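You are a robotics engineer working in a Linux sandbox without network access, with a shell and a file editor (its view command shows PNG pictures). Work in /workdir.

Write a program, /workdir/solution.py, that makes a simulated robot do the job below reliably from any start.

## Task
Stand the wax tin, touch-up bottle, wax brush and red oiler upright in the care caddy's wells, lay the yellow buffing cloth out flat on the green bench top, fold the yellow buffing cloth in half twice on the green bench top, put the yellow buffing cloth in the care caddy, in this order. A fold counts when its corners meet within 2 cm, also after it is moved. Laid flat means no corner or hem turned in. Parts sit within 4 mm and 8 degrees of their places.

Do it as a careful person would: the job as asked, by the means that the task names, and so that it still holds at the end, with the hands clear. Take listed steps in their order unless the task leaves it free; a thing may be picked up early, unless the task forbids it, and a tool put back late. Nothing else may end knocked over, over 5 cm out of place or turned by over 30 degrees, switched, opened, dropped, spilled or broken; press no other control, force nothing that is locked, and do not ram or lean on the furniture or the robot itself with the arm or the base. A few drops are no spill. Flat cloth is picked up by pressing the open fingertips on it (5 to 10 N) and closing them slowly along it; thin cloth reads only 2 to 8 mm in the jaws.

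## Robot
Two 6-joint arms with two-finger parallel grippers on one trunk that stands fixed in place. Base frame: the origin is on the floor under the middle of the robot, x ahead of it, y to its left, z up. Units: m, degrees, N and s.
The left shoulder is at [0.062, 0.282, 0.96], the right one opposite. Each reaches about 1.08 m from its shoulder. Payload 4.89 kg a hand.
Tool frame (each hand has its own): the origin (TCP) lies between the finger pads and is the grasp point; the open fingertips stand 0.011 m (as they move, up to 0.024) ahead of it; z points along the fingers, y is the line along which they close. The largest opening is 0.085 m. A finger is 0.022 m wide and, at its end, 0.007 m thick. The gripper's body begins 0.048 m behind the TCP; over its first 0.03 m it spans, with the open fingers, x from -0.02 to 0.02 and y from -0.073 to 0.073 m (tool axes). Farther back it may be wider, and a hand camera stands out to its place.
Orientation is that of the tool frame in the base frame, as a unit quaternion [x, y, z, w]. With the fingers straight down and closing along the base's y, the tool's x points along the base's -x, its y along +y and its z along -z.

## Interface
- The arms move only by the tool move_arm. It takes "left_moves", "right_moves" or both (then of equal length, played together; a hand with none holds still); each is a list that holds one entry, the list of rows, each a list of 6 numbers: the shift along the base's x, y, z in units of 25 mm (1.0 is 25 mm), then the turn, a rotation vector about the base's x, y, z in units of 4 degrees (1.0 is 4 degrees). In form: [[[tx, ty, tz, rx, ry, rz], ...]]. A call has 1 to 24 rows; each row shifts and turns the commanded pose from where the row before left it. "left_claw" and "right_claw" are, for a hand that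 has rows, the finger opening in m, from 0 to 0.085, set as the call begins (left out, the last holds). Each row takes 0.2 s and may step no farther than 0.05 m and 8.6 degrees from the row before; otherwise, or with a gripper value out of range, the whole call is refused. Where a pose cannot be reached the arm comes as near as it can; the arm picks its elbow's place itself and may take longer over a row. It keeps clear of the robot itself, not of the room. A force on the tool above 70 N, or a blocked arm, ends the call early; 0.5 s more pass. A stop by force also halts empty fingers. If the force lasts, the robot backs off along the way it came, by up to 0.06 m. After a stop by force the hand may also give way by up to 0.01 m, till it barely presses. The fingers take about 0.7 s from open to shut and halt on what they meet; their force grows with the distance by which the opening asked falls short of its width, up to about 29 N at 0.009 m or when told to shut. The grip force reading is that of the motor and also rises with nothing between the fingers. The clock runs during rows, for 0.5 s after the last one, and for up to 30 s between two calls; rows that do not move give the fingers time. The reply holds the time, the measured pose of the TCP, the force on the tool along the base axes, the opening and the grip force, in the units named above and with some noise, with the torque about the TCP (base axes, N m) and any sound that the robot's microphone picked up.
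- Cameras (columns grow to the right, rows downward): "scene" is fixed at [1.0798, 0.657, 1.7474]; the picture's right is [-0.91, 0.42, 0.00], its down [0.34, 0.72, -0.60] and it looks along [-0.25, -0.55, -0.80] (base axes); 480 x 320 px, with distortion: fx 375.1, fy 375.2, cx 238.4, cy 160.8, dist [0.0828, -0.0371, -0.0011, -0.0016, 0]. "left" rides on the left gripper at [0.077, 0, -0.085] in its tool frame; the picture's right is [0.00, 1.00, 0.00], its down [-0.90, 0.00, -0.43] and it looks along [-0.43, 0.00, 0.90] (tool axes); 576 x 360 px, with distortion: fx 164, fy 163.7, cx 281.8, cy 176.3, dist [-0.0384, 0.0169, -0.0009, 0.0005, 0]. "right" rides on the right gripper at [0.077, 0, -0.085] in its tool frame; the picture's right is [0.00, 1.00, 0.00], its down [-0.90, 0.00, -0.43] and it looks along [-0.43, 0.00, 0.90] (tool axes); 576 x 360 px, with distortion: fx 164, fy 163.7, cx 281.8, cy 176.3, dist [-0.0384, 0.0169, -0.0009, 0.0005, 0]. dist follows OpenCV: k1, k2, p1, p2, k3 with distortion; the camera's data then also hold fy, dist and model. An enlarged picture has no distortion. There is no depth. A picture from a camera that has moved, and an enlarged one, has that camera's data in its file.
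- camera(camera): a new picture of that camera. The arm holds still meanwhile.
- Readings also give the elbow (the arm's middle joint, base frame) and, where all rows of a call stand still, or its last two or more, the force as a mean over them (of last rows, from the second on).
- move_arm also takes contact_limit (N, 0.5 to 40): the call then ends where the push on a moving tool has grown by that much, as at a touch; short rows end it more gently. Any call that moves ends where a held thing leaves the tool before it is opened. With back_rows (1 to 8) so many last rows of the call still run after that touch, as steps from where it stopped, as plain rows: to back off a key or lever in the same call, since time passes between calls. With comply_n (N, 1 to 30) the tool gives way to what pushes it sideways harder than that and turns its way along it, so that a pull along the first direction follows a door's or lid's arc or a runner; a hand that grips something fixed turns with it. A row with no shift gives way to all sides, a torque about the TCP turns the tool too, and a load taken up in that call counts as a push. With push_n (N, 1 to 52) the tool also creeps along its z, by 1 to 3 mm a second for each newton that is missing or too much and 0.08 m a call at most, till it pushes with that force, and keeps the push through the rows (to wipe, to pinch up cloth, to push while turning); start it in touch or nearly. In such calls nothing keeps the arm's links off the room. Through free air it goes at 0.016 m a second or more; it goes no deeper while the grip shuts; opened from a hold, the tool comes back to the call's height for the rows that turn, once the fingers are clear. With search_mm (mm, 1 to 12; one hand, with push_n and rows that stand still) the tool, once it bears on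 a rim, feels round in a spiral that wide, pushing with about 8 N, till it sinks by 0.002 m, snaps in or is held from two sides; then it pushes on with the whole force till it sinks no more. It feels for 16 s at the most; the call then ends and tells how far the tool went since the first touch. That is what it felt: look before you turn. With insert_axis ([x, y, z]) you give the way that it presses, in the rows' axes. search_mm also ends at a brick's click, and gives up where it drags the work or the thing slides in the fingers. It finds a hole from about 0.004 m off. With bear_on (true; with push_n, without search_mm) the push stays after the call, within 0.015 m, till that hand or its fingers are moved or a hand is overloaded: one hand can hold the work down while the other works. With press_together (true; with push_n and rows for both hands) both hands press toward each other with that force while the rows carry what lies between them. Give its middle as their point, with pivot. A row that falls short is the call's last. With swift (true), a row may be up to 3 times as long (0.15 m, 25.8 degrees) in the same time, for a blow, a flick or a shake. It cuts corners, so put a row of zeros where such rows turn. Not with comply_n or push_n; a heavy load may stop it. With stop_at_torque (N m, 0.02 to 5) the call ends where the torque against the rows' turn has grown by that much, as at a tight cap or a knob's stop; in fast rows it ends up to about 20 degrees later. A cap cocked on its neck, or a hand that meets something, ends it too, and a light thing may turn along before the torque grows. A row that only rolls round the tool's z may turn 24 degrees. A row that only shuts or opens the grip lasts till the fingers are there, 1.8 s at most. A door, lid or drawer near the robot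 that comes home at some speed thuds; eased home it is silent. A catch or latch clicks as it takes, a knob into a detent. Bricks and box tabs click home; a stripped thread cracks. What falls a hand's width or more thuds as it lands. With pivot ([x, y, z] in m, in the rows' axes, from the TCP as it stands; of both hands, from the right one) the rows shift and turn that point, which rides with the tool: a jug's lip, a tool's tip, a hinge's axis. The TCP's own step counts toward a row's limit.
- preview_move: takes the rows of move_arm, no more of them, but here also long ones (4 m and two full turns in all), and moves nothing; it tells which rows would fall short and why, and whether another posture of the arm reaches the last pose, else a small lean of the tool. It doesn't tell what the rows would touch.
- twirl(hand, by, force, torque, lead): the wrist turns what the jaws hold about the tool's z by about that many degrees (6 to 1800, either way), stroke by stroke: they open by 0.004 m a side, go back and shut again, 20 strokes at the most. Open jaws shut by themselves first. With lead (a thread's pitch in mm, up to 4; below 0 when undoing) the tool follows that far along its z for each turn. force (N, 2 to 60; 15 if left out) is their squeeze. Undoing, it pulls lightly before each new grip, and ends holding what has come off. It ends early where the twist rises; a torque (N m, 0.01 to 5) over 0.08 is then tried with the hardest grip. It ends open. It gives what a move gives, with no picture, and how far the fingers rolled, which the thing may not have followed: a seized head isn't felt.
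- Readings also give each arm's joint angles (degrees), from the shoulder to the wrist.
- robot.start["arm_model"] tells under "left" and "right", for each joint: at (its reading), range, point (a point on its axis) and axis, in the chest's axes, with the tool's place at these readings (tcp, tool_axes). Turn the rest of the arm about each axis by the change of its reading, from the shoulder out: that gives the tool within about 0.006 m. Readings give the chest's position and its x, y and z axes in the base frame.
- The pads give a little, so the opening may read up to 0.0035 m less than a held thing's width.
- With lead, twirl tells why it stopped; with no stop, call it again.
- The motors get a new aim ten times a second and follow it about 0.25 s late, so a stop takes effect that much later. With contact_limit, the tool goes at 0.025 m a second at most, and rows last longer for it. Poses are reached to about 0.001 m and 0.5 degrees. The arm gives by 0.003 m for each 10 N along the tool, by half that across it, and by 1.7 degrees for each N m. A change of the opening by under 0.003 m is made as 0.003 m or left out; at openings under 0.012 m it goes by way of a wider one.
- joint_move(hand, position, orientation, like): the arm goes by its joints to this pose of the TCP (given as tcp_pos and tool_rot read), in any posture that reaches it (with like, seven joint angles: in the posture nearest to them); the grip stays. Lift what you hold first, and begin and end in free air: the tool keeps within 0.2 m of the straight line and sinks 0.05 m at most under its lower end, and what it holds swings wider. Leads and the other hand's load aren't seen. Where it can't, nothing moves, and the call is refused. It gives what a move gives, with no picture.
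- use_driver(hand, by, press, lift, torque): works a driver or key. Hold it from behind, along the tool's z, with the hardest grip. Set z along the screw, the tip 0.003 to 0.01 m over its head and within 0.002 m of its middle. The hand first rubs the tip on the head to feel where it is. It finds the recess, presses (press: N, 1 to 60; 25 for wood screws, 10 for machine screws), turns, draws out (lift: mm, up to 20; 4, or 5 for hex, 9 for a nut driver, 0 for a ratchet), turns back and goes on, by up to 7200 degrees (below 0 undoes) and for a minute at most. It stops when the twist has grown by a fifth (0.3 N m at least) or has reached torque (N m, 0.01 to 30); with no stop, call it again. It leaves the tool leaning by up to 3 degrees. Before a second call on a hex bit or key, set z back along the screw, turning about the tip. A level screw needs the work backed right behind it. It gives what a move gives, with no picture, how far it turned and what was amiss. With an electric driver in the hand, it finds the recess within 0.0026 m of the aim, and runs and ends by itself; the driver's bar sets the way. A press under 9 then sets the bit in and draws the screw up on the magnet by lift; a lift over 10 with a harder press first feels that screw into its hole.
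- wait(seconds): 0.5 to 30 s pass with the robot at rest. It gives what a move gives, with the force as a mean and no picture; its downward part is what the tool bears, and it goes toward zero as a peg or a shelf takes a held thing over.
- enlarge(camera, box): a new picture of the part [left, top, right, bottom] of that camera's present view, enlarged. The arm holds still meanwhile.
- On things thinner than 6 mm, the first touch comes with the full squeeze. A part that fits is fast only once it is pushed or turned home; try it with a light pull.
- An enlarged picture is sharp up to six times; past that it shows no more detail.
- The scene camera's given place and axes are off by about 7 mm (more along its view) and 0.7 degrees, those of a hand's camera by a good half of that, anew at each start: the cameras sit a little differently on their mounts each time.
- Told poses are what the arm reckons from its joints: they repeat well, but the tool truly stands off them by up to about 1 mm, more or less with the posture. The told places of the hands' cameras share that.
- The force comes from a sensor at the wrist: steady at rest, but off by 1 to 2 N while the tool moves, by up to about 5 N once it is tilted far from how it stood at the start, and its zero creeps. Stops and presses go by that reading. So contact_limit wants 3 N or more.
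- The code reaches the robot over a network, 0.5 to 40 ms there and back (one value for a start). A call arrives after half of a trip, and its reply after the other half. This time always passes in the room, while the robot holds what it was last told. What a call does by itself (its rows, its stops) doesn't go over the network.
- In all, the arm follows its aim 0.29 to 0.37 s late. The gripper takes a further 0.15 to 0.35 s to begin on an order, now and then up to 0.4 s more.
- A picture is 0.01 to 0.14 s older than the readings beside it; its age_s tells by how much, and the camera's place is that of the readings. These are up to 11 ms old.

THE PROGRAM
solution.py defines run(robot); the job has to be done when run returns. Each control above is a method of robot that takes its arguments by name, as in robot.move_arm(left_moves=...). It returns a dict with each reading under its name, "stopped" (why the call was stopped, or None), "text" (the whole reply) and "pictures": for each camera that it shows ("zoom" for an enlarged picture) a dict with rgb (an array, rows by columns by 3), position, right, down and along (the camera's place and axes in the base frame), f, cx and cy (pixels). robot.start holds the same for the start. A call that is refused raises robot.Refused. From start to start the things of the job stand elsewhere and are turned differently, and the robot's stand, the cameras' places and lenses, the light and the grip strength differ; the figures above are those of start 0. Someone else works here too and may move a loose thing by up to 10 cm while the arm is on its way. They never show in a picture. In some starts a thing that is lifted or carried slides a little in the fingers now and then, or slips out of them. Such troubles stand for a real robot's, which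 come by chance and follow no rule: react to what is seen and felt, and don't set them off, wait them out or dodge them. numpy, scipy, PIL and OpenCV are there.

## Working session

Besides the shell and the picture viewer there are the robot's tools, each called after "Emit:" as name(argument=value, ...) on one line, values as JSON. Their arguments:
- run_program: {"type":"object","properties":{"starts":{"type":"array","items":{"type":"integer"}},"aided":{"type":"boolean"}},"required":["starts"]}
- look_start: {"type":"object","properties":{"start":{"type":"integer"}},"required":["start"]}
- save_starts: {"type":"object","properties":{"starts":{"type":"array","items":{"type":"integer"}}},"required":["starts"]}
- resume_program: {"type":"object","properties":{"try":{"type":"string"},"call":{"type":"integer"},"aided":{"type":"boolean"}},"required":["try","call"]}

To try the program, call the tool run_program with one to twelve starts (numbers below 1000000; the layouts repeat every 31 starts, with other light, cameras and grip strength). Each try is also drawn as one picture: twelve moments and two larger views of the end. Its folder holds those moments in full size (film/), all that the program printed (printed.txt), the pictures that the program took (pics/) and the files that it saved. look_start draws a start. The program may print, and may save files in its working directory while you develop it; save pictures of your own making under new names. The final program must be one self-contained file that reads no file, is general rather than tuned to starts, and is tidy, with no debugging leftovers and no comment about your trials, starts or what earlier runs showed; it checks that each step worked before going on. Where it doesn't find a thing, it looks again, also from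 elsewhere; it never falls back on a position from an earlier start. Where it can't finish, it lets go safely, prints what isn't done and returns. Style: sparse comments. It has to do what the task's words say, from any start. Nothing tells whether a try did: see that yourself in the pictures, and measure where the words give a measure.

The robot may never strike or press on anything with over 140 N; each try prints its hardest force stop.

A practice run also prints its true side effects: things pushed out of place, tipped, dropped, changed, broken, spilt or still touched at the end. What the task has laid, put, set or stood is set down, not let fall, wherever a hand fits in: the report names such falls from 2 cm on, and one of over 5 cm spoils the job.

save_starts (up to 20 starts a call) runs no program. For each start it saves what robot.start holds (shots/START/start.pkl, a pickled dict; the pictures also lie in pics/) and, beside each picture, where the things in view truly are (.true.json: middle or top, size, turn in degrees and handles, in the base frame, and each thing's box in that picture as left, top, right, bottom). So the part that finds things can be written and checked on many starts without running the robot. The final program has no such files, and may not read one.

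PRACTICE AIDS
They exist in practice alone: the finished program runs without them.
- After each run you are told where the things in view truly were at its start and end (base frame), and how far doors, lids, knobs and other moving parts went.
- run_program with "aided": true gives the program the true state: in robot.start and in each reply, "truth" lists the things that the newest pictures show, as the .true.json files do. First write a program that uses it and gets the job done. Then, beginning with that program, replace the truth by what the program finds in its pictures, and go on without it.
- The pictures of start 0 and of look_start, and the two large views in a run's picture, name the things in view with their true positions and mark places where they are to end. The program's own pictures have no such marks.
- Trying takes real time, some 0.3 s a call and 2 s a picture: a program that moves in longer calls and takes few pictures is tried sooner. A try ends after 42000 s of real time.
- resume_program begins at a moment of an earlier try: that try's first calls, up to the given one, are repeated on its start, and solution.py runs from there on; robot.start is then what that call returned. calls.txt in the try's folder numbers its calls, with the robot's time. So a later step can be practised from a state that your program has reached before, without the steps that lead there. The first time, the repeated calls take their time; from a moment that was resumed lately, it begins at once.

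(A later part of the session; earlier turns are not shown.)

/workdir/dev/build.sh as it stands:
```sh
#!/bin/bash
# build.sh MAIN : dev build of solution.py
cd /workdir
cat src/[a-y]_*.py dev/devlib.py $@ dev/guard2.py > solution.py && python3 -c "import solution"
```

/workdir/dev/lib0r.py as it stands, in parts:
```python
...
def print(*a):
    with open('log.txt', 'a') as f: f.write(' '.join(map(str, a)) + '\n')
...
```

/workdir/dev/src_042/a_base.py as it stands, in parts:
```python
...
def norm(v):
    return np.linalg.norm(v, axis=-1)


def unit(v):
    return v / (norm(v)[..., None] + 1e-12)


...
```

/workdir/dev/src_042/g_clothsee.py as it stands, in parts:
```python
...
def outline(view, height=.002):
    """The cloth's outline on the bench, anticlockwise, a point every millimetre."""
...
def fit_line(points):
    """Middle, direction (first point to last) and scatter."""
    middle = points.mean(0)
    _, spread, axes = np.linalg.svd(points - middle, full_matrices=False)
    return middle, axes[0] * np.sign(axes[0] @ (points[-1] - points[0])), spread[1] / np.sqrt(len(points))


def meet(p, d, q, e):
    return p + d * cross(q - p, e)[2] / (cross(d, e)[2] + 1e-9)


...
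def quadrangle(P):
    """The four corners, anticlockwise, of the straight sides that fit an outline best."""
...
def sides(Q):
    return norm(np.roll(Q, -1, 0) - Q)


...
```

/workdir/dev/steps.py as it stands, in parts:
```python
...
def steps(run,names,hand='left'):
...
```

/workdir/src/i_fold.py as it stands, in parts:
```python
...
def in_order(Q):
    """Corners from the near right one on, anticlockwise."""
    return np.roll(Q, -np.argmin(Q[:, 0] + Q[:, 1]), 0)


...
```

```bash
cd /workdir; diff dev/src_033/h_cloth.py src/h_cloth.py; diff dev/src_033/g_clothsee.py src/g_clothsee.py
```

```text
61c61
< def corner_pose(rig, hand, corner, facing, slant, jaw=JAW):
---
> def corner_pose(rig, hand, corner, facing, jaw=JAW, inset=INSET):
64,65c64,66
<     options = [(abs(wrap(yaw - facing)) / 2 + abs(lean - slant), side, yaw, lean) for side in (1, -1) for lean in range(-39, 40, 3)
<                for yaw in azimuth(corner.inward) + side * half + vec(0, 180)]
---
>     insets = {side: np.clip(run - .012, INSET, inset) for side, run in corner.runs.items()}
>     options = [(abs(wrap(yaw - facing)) / 2 + abs(lean) - 1500 * insets[side], side, yaw, lean) for side in insets
>                for lean in range(-39, 40, 3) for yaw in azimuth(corner.inward) + side * half + vec(0, 180)]
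68,69c69
<         point = corner.point + INSET * heading(hem) + (jaw / 2 - .002) * heading(hem - 90 * side)
<         pose = on_cloth(point, yaw, lean, jaw)
---
>         pose = on_cloth(corner.point + insets[side] * heading(hem) + (jaw / 2 - .002) * heading(hem - 90 * side), yaw, lean, jaw)
71c71,72
<                 and rig.world.clearance(arm_balls(hand, pose, jaw)) > .003):
---
>                 and rig.world.clearance(arm_balls(hand, pose, jaw)) > .003
>                 and not (holds(rig, OTHER[hand]) and min(rig.room(hand, shifted(pose, z * UP)) for z in (0, .04, .09)) < .016)):
109c110
<     """Press the open fingertips on the cloth and close them along it."""
---
>     """Press the open fingertips on the cloth, close them along it and try the hold with a short lift."""
114c115,119
<     return all(holds(rig, hand) for hand in poses)
---
>     with suppress(Trouble):
>         rig.rise(poses, .016, speed=.05)
>         return all(holds(rig, hand) for hand in poses)
>     note('TROUBLE lost on trial lift')  #DEV
>     return False
117c122
< def pinch(rig, hand, corner, facing, slant=0):
---
> def pinch(rig, hand, corner, facing, inset=INSET):
121,123c126,128
<         rig.reach(hand, shifted(corner_pose(rig, hand, corner, facing, slant, jaw), .09 * UP), .07)
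<         corner = closer_look(rig, hand, corner)
<         if press_and_close(rig, {hand: corner_pose(rig, hand, corner, facing, slant, jaw)}, jaw):
---
>         rig.reach(hand, shifted(corner_pose(rig, hand, corner, facing, jaw, inset), .09 * UP), .07)
>         corner = closer_look(rig, hand, corner)._replace(runs=corner.runs)
>         if press_and_close(rig, {hand: corner_pose(rig, hand, corner, facing, jaw, inset)}, jaw):
165,169c170,171
<     length, slant = max(norm(line), .2), azimuth(line)
<     if length > norm(line) and rig.move({hand: [shifted(rig.pose(hand), s * (length * unit(line) - line) / 2)]
<                                          for hand, s in SIDE.items()}, .015, touch=4):
<         raise Trouble('the hands hold the cloth too close together')
<     slack = np.clip(length - .01, .2, .33)
---
>     length, slant = norm(line), azimuth(line)
>     slack = np.clip(length - .01, min(length, .2), .3)
176a179,180
>     if length < .19:
>         raise Trouble('the hands hold the cloth too close together')
190c194
< def take_tip(rig, hand, spot, way, facing):
---
> def take_tip(rig, hand, spot, way, facing, inset=INSET):
202c206,208
<     return pinch(rig, hand, max(tips, key=lambda c: c.point @ way / .012 - c.flaw, default=Corner(spot, -way, 90, 0)), facing)
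---
>     corner = max(tips, key=lambda c: c.point @ way / .012 - c.flaw, default=Corner(spot, -way))
>     note('   runs', corner.runs, round(corner.angle))  #DEV
>     return pinch(rig, hand, corner, facing, inset)
206c212,215
<     """Hang the cloth up, trail it and take its end, hand over hand, till opposite corners are held."""
---
>     """Hang the cloth up, trail it and take its end, hand over hand, till opposite corners are held.
> 
>     The left hand takes the end last, well beside its tip, so that the two corners that hang down come apart.
>     """
221c230
<         whole = last or length > .365
---
>         whole = last or hand == 'right' and length > .365
229d237
<         corner = take_tip(rig, hand, spot + .06 * way, -way, -60 * SIDE[hand])
231c239,240
<             return
---
>             return take_tip(rig, hand, spot + .06 * way, -way, -30, .08)
>         corner = take_tip(rig, hand, spot + .06 * way, -way, -60 * SIDE[hand])
240c249
<     take_tip(rig, 'left', middle + (.04, 0, 0), vec(1, 0, 0), -135)
---
>     take_tip(rig, 'left', middle, vec(1, 0, 0), -135)
280c289
<     paths = {}
---
>     paths, middle = {}, max((left[1] + right[1]) / 2, caddy_left(rig.world) + CLOTH / 2 + .015)
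282,284c291,297
<         there = vec(rig.world.front + CLOTH, (left[1] + right[1] + s * (norm(left - right) + .001)) / 2, 0)
<         options = [[on_cloth(point, radial(hand, there), lean, .03) for point in (here, there)] for lean in range(0, 50, 3)]
<         paths[hand] = next((path for path in options if reachable(hand, shifted(path[1], .07 * UP))), options[-1])
---
>         there = vec(rig.world.front + CLOTH, middle + s * (norm(left - right) + .001) / 2, 0)
>         options = ([on_cloth(point - (0, s * inward, 0), radial(hand, there), lean, .03) for point in np.linspace(here, there, 4)]
>                    for inward in (0, .02, .04, .06) for lean in range(0, 50, 3))
>         paths[hand] = next((path for path in options if reachable(hand, shifted(path[-1], .07 * UP))
>                             and min(rig.world.clearance(arm_balls(hand, pose, .03)) for pose in path) > .006), None)
>         if not paths[hand]:
>             raise Trouble(f'the {hand} hand cannot draw the cloth back')
301,305d313
< def make_room(a, b):
<     """How far two hands lean apart to take corners that lie close together."""
<     return np.interp(norm(a.point - b.point), (.15, .25), (21, 0))
< 
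< 
314c322
<                 poses = [corner_pose(rig, hand, c, azimuth(-SIDE[hand] * line), make_room(a, b)) for hand, c in zip(SIDE, (a, b))]
---
>                 poses = [corner_pose(rig, hand, c, azimuth(-SIDE[hand] * line)) for hand, c in zip(SIDE, (a, b))]
338c346
<     keeper = next((hand for hand in held if rig.tips(hand)[2] > BENCH_Z + .03 or rig.tips(hand)[0] < rig.world.front - .02), None)
---
>     keeper = next((hand for hand in held if rig.tips(hand)[2] > BENCH_Z + .1 or rig.tips(hand)[0] < rig.world.front - .02), None)
344c352
<             let_go(rig, hand, jaw=max(rig.width(hand), JAW))
---
>             rig.still({hand: max(rig.width(hand), JAW)}, 4)
392,393c400,401
<             promising = area(P) > .45 * CLOTH ** 2 and passes < 7 and mishaps < 3
<             pairs = hem_pairs(rig, corners[:8], .3 if passes else .15) if promising else []
---
>             promising = area(P) > .6 * CLOTH ** 2 and passes < 7 and mishaps < 3
>             pairs = hem_pairs(rig, corners[:8], .3 if passes else .2) if promising else []
396,397c404,405
<                 pinch(rig, 'left', a, azimuth(b.point - a.point), make_room(a, b))
<                 pinch(rig, 'right', b, azimuth(a.point - b.point), make_room(a, b))
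---
>                 pinch(rig, 'left', a, azimuth(b.point - a.point))
>                 pinch(rig, 'right', b, azimuth(a.point - b.point))
405c413
<             if length > .315:
---
>             if length > (.315 if pairs else .29):
6c6,7
< Corner = namedtuple('Corner', 'point inward angle flaw')
---
> # runs: how far the outline goes straight on the left (1) and on the right (-1) of the way inward
> Corner = namedtuple('Corner', 'point inward angle flaw runs', defaults=(90, 0, {1: 0, -1: 0}))
63c64,66
<         found.append(Corner(point, inward, opening, flaw))
---
>         runs = {side: next((k for k in range(15, 100) if abs(cross(way, P[(i - side * k) % len(P)] - middle)[2]) > .007), 100) / 1000
>                 for side, middle, way in ((-1, p, d), (1, q, e))}
>         found.append(Corner(point, inward, opening, flaw, runs))
90c93
<     """How far an outline is from a rectangle with sharp corners; up to 1 it is one."""
---
>     """How far an outline is from a rectangle; up to 1 it is one. Folds make rounder corners than hems."""
97c100,101
<     return max(bluntness(P, Q).max() / .008, abs(errors).max() / .009, skew / .03, abs(area(P) - area(Q)) / .002)
---
>     return max(bluntness(P, Q).max() / (.008 if short == CLOTH else .014), abs(errors).max() / .009, skew / .03,
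>                abs(area(P) - area(Q)) / .002)
```

```bash
cd /workdir; grep -n "calibrate\|mount" src/e_see.py src/f_items.py; cat dev/steps.py; cat dev/t44.py; cat dev/ed.py
```

```text
import sys,glob,json,re; sys.path.insert(0,'/workdir')
from solution import *
def steps(run,names,hand='left'):
    for r in sorted(glob.glob('/workdir/runs/%s_start*'%run)):
        calls=[l.split() for l in open(r+'/calls.txt') if l[0].isdigit()]
        en=[int(c[0]) for c in calls if c[-1]=='enlarge']
        Z=sorted(glob.glob(r+'/pics/*_zoom.png'),key=lambda f:int(f.split('/')[-1].split('_')[0]))
        L=open(r+'/log.txt').read().split('\n')
        m=[vec(*map(float,re.search(r'\[(.*)\]',l).group(1).split()))/1000 for l in L if l.startswith('mount '+hand)]
        if len(Z)!=len(en) or not m: print('skip',r,len(Z),len(en)); continue
        C=None
        for i,l in enumerate(L):
            if l.startswith('   cloth'): s=l.strip(); C=np.array(eval(s[6:s.index(']]')+2]))/1000+(0,0,.74)
            w=l.split()
            if w and w[0]=='STEP' and w[1] in names and int(w[2]) in en:
                f=Z[en.index(int(w[2]))]; d=json.load(open(f[:-4]+'.json')); d['rgb']=cv2.imread(f)[...,::-1]; v=View(d)
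                T=v.tints().reshape(-1,3); v.green=np.median(T[(T[:,0]<-.1)&(T[:,1]<-.02)&(T[:,1]>-.4)&(T[:,2]>3.6)],0)
                yield r.split('/')[-1].replace('_start','_'),w[1],int(w[2]),v.corrected(m[-1]),C,L[i:],m[-1],f
from steps import *
out=[];ims=[]
for r in sorted(glob.glob('/workdir/runs/042_*')+glob.glob('/workdir/runs/035_*')+glob.glob('/workdir/runs/033_*')):
  for f in sorted(glob.glob(r+'/pics/*_zoom.json')):
    d=json.load(open(f))
    if abs(d['right'][2])<.85 or d['along'][1]<0 or d['position'][2]>.8: continue
    d['rgb']=cv2.imread(f[:-5]+'.png')[...,::-1]; v=View(d)
    m=[vec(*map(float,re.search(r'\[(.*)\]',l).group(1).split()))/1000 for l in open(r+'/log.txt') if l.startswith('mount right')][-1]
    best=min(((abs((p+R@(.077,0,-.085))[2]-v.pos[2]),lean,p+R@(.077,0,-.085),e) for lean in range(84,48,-2) for e in [above((0,0),-.002-.012*np.cos(np.radians(lean)))] for p,R in [level('right',e,lean,SHELF_JAW)]),key=lambda t:t[0])
    tipp=best[3]+v.pos-best[2]; v.corrected(m)
    G=tipp+grid(span(.012,.002)-.006,[-.012],np.arange(.011,.021,.001)).reshape(-1,3)
    B=sample(v.tints(),v.px(G))[:,2]; ref=np.percentile(sample(v.tints(),v.px(tipp+grid(span(.03,.01)+.07,span(.02,.01)+.03,[.006]).reshape(-1,3)))[:,2],85)
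    out.append((round((B<ref-.5).mean(),2),r[-12:].replace('start',''),f.split('/')[-1][:4],best[1]))
    im=v.rgb[...,::-1].copy(); cv2.polylines(im,[cv2.convexHull(v.px(G).astype(np.int32))],True,(255,0,255),1); h,w=im.shape[:2]; im=im[:int(h*.8),int(w*.2):int(w*.5)].copy(); cv2.putText(im,'%s %.2f'%(r[-3:],out[-1][0]),(5,25),0,.7,(255,255,0),2); ims.append((out[-1][0],im))
print(len(out),sorted(out)[::-1][:12])
from mont import mont
mont([i for _,i in sorted(ims,key=lambda t:-t[0])[:9]],9,W=200,H=340)
def sub(path, old, new, n=1):
    path='/workdir/'+path; s=open(path).read(); assert s.count(old)>=1, (path, old[:60]); open(path,'w').write(s.replace(old,new,n))
def between(path, a, b, new):
    path='/workdir/'+path; s=open(path).read(); i=s.index(a); j=s.index(b,i) if b else len(s); open(path,'w').write(s[:i]+new+s[j:])
```

```bash
cd /workdir; bash dev/build.sh src/z_run.py; cd dev; cat > t45.py <<'E'
from steps import *
def local(P,Q):
    out=[]
    for q in Q:
        i=np.argmin(norm(P-q))
        (p,d,_),(r,e,_)=[fit_line(P[(i+s*np.arange(8,60))%len(P)]) for s in (1,-1)]
        out.append(meet(p,d,r,e))
    return np.array(out)
R=[]
for run in ('033','035','042'):
  for name,step,n,v,C,L,m,f in steps(run,['first_fold']):
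    P=outline(v); Q=in_order(quadrangle(P)); K=local(P,Q); T=C[[np.argmin(norm(C-q)) for q in Q]]
    X=np.array([P[np.argmax(P@unit(q-Q.mean(0)))] for q in Q])
    f=lambda A:np.r_[(A[0]+A[1]-T[0]-T[1])[0]/2,(A[2]+A[3]-T[2]-T[3])[0]/2]*1000
    R.append(np.r_[f(Q),f(K),f(X)]); print(name,R[-1].round(1),(sides(T)*1000).round())
R=np.array(R); print(R.mean(0).round(1),R.std(0).round(1),(R[:,0::2]-R[:,1::2]).std(0))
E
python3 t45.py
```

```text
033_125 [ 0.  -1.6  1.1 -2.   0.9 -2.9] [331. 332. 338. 334.]
033_125 [-3.2 -3.3 -2.3 -3.5 -2.6 -4. ] [335. 331. 337. 332.]
033_126 [-0.3 -0.4  1.5  1.6 -0.3  1.6] [336. 330. 334. 335.]
033_127 [ -1.5  -0.4   2.2 -30.4   1.9  16.4] [336. 333. 335. 336.]
033_130 [ 0.4  0.1  3.4 -1.1  1.1  0.5] [336. 334. 332. 328.]
033_133 [-0.7 -2.7 -0.6 -0.8 -0.9 -1.1] [338. 335. 339. 337.]
033_137 [-1.9 -3.4 -1.4 -0.8 -0.8 -1.6] [337. 331. 332. 334.]
033_141 [-2.4 -2.6  1.9  1.1  0.5  1.4] [337. 330. 338. 336.]
033_141 [-0.6 -2.7  0.2 -0.4 -1.3 -0.6] [335. 332. 337. 331.]
033_144 [-4.2  1.9 -0.2  1.1 -0.7  2.3] [336. 332. 333. 334.]
033_148 [-0.4 -3.7 -1.  -1.7  0.5 -1.8] [336. 334. 335. 331.]
033_148 [ 2.9 -0.8  1.3 -0.2  2.8 -0.4] [335. 329. 336. 336.]
033_153 [-4.4 -3.6  0.5 -2.7 -0.2 -2.4] [338. 331. 337. 335.]
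033_154 [ 0.  -0.8  1.5  0.6  0.2  1.5] [338. 329. 337. 333.]
033_154 [-0.   1.1  0.5  2.9  0.7  3.2] [337. 326. 334. 336.]
035_155 [-5.9 -6.8 -3.3 -3.7 -4.2 -3.7] [338. 326. 337. 335.]
035_157 [ 2.1 -2.1  1.1  0.7  0.2  0.2] [336. 333. 338. 336.]
035_159 [-6.8 -3.7 -3.6 -0.1 -4.1 -1.1] [338. 332. 337. 337.]
035_160 [-6.1 -3.5 -4.2 -1.4 -3.4 -2.5] [337. 330. 336. 335.]
035_165 [-5.8 -3.2 -6.4  1.8 -4.9  2.2] [334. 321. 333. 331.]
035_166 [-9.1 -8.4 -6.8 -6.7 -7.9 -7.3] [337. 331. 337. 337.]
035_166 [-7.8 -9.3 -7.  -7.4 -7.3 -7.7] [335. 325. 336. 335.]
035_166 [-7.4 -8.7 -5.1 -5.8 -6.5 -7.5] [333. 327. 335. 332.]
035_169 [-2.4 -2.8 -1.8 -3.9 -2.6 -4.5] [336. 334. 333. 332.]
035_171 [-4.1 -3.7 -3.2 -2.6 -2.  -3.2] [333. 332. 337. 331.]
035_173 [-2.2 -0.1 -3.5  1.6 -4.1  0.4] [336. 335. 337. 332.]
042_176 [-0.6  1.1  1.8  1.3  2.3  0.4] [335. 329. 335. 334.]
042_178 [-6.8 -6.8 -4.2 -3.7 -5.1 -5.2] [334. 333. 333. 331.]
042_178 [-6.  -5.7 -4.8 -3.8 -4.6 -4.2] [335. 331. 336. 330.]
042_179 [-3.7 -2.3 -2.2 -4.3 -3.  -4.9] [338. 335. 332. 332.]
042_180 [-1.3 -5.9 -3.1 -3.1 -4.9 -3.2] [331. 334. 338. 335.]
042_181 [-2.   2.6  0.9  6.  -0.6 -0.3] [333. 313. 323. 337.]
042_182 [ 0.4 -0.7  1.1 -2.9  1.8 -2.1] [337. 336. 335. 332.]
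042_183 [-0.7 -1.9  0.  -1.7 -1.  -1.7] [337. 335. 338. 335.]
042_187 [-6.6 -5.2 -5.  -1.9 -4.2 -2.2] [328. 333. 339. 329.]
042_187 [-1.6 -6.2 -4.3 -4.2 -3.7 -1.9] [329. 330. 334. 329.]
042_189 [-2.4 -1.  -2.6  0.8 -1.3  0.9] [331. 329. 333. 331.]
042_194 [-0.8 -3.7  0.5 -2.3 -0.3 -1.8] [333. 332. 336. 333.]
042_194 [ 0.7 -3.2  1.  -1.2  1.4 -1.2] [333. 325. 333. 334.]
[-2.6 -2.9 -1.4 -2.2 -1.7 -1.3] [2.9 2.8 2.8 5.3 2.7 3.9] [2.41808471 5.77702698 3.18212764]
```

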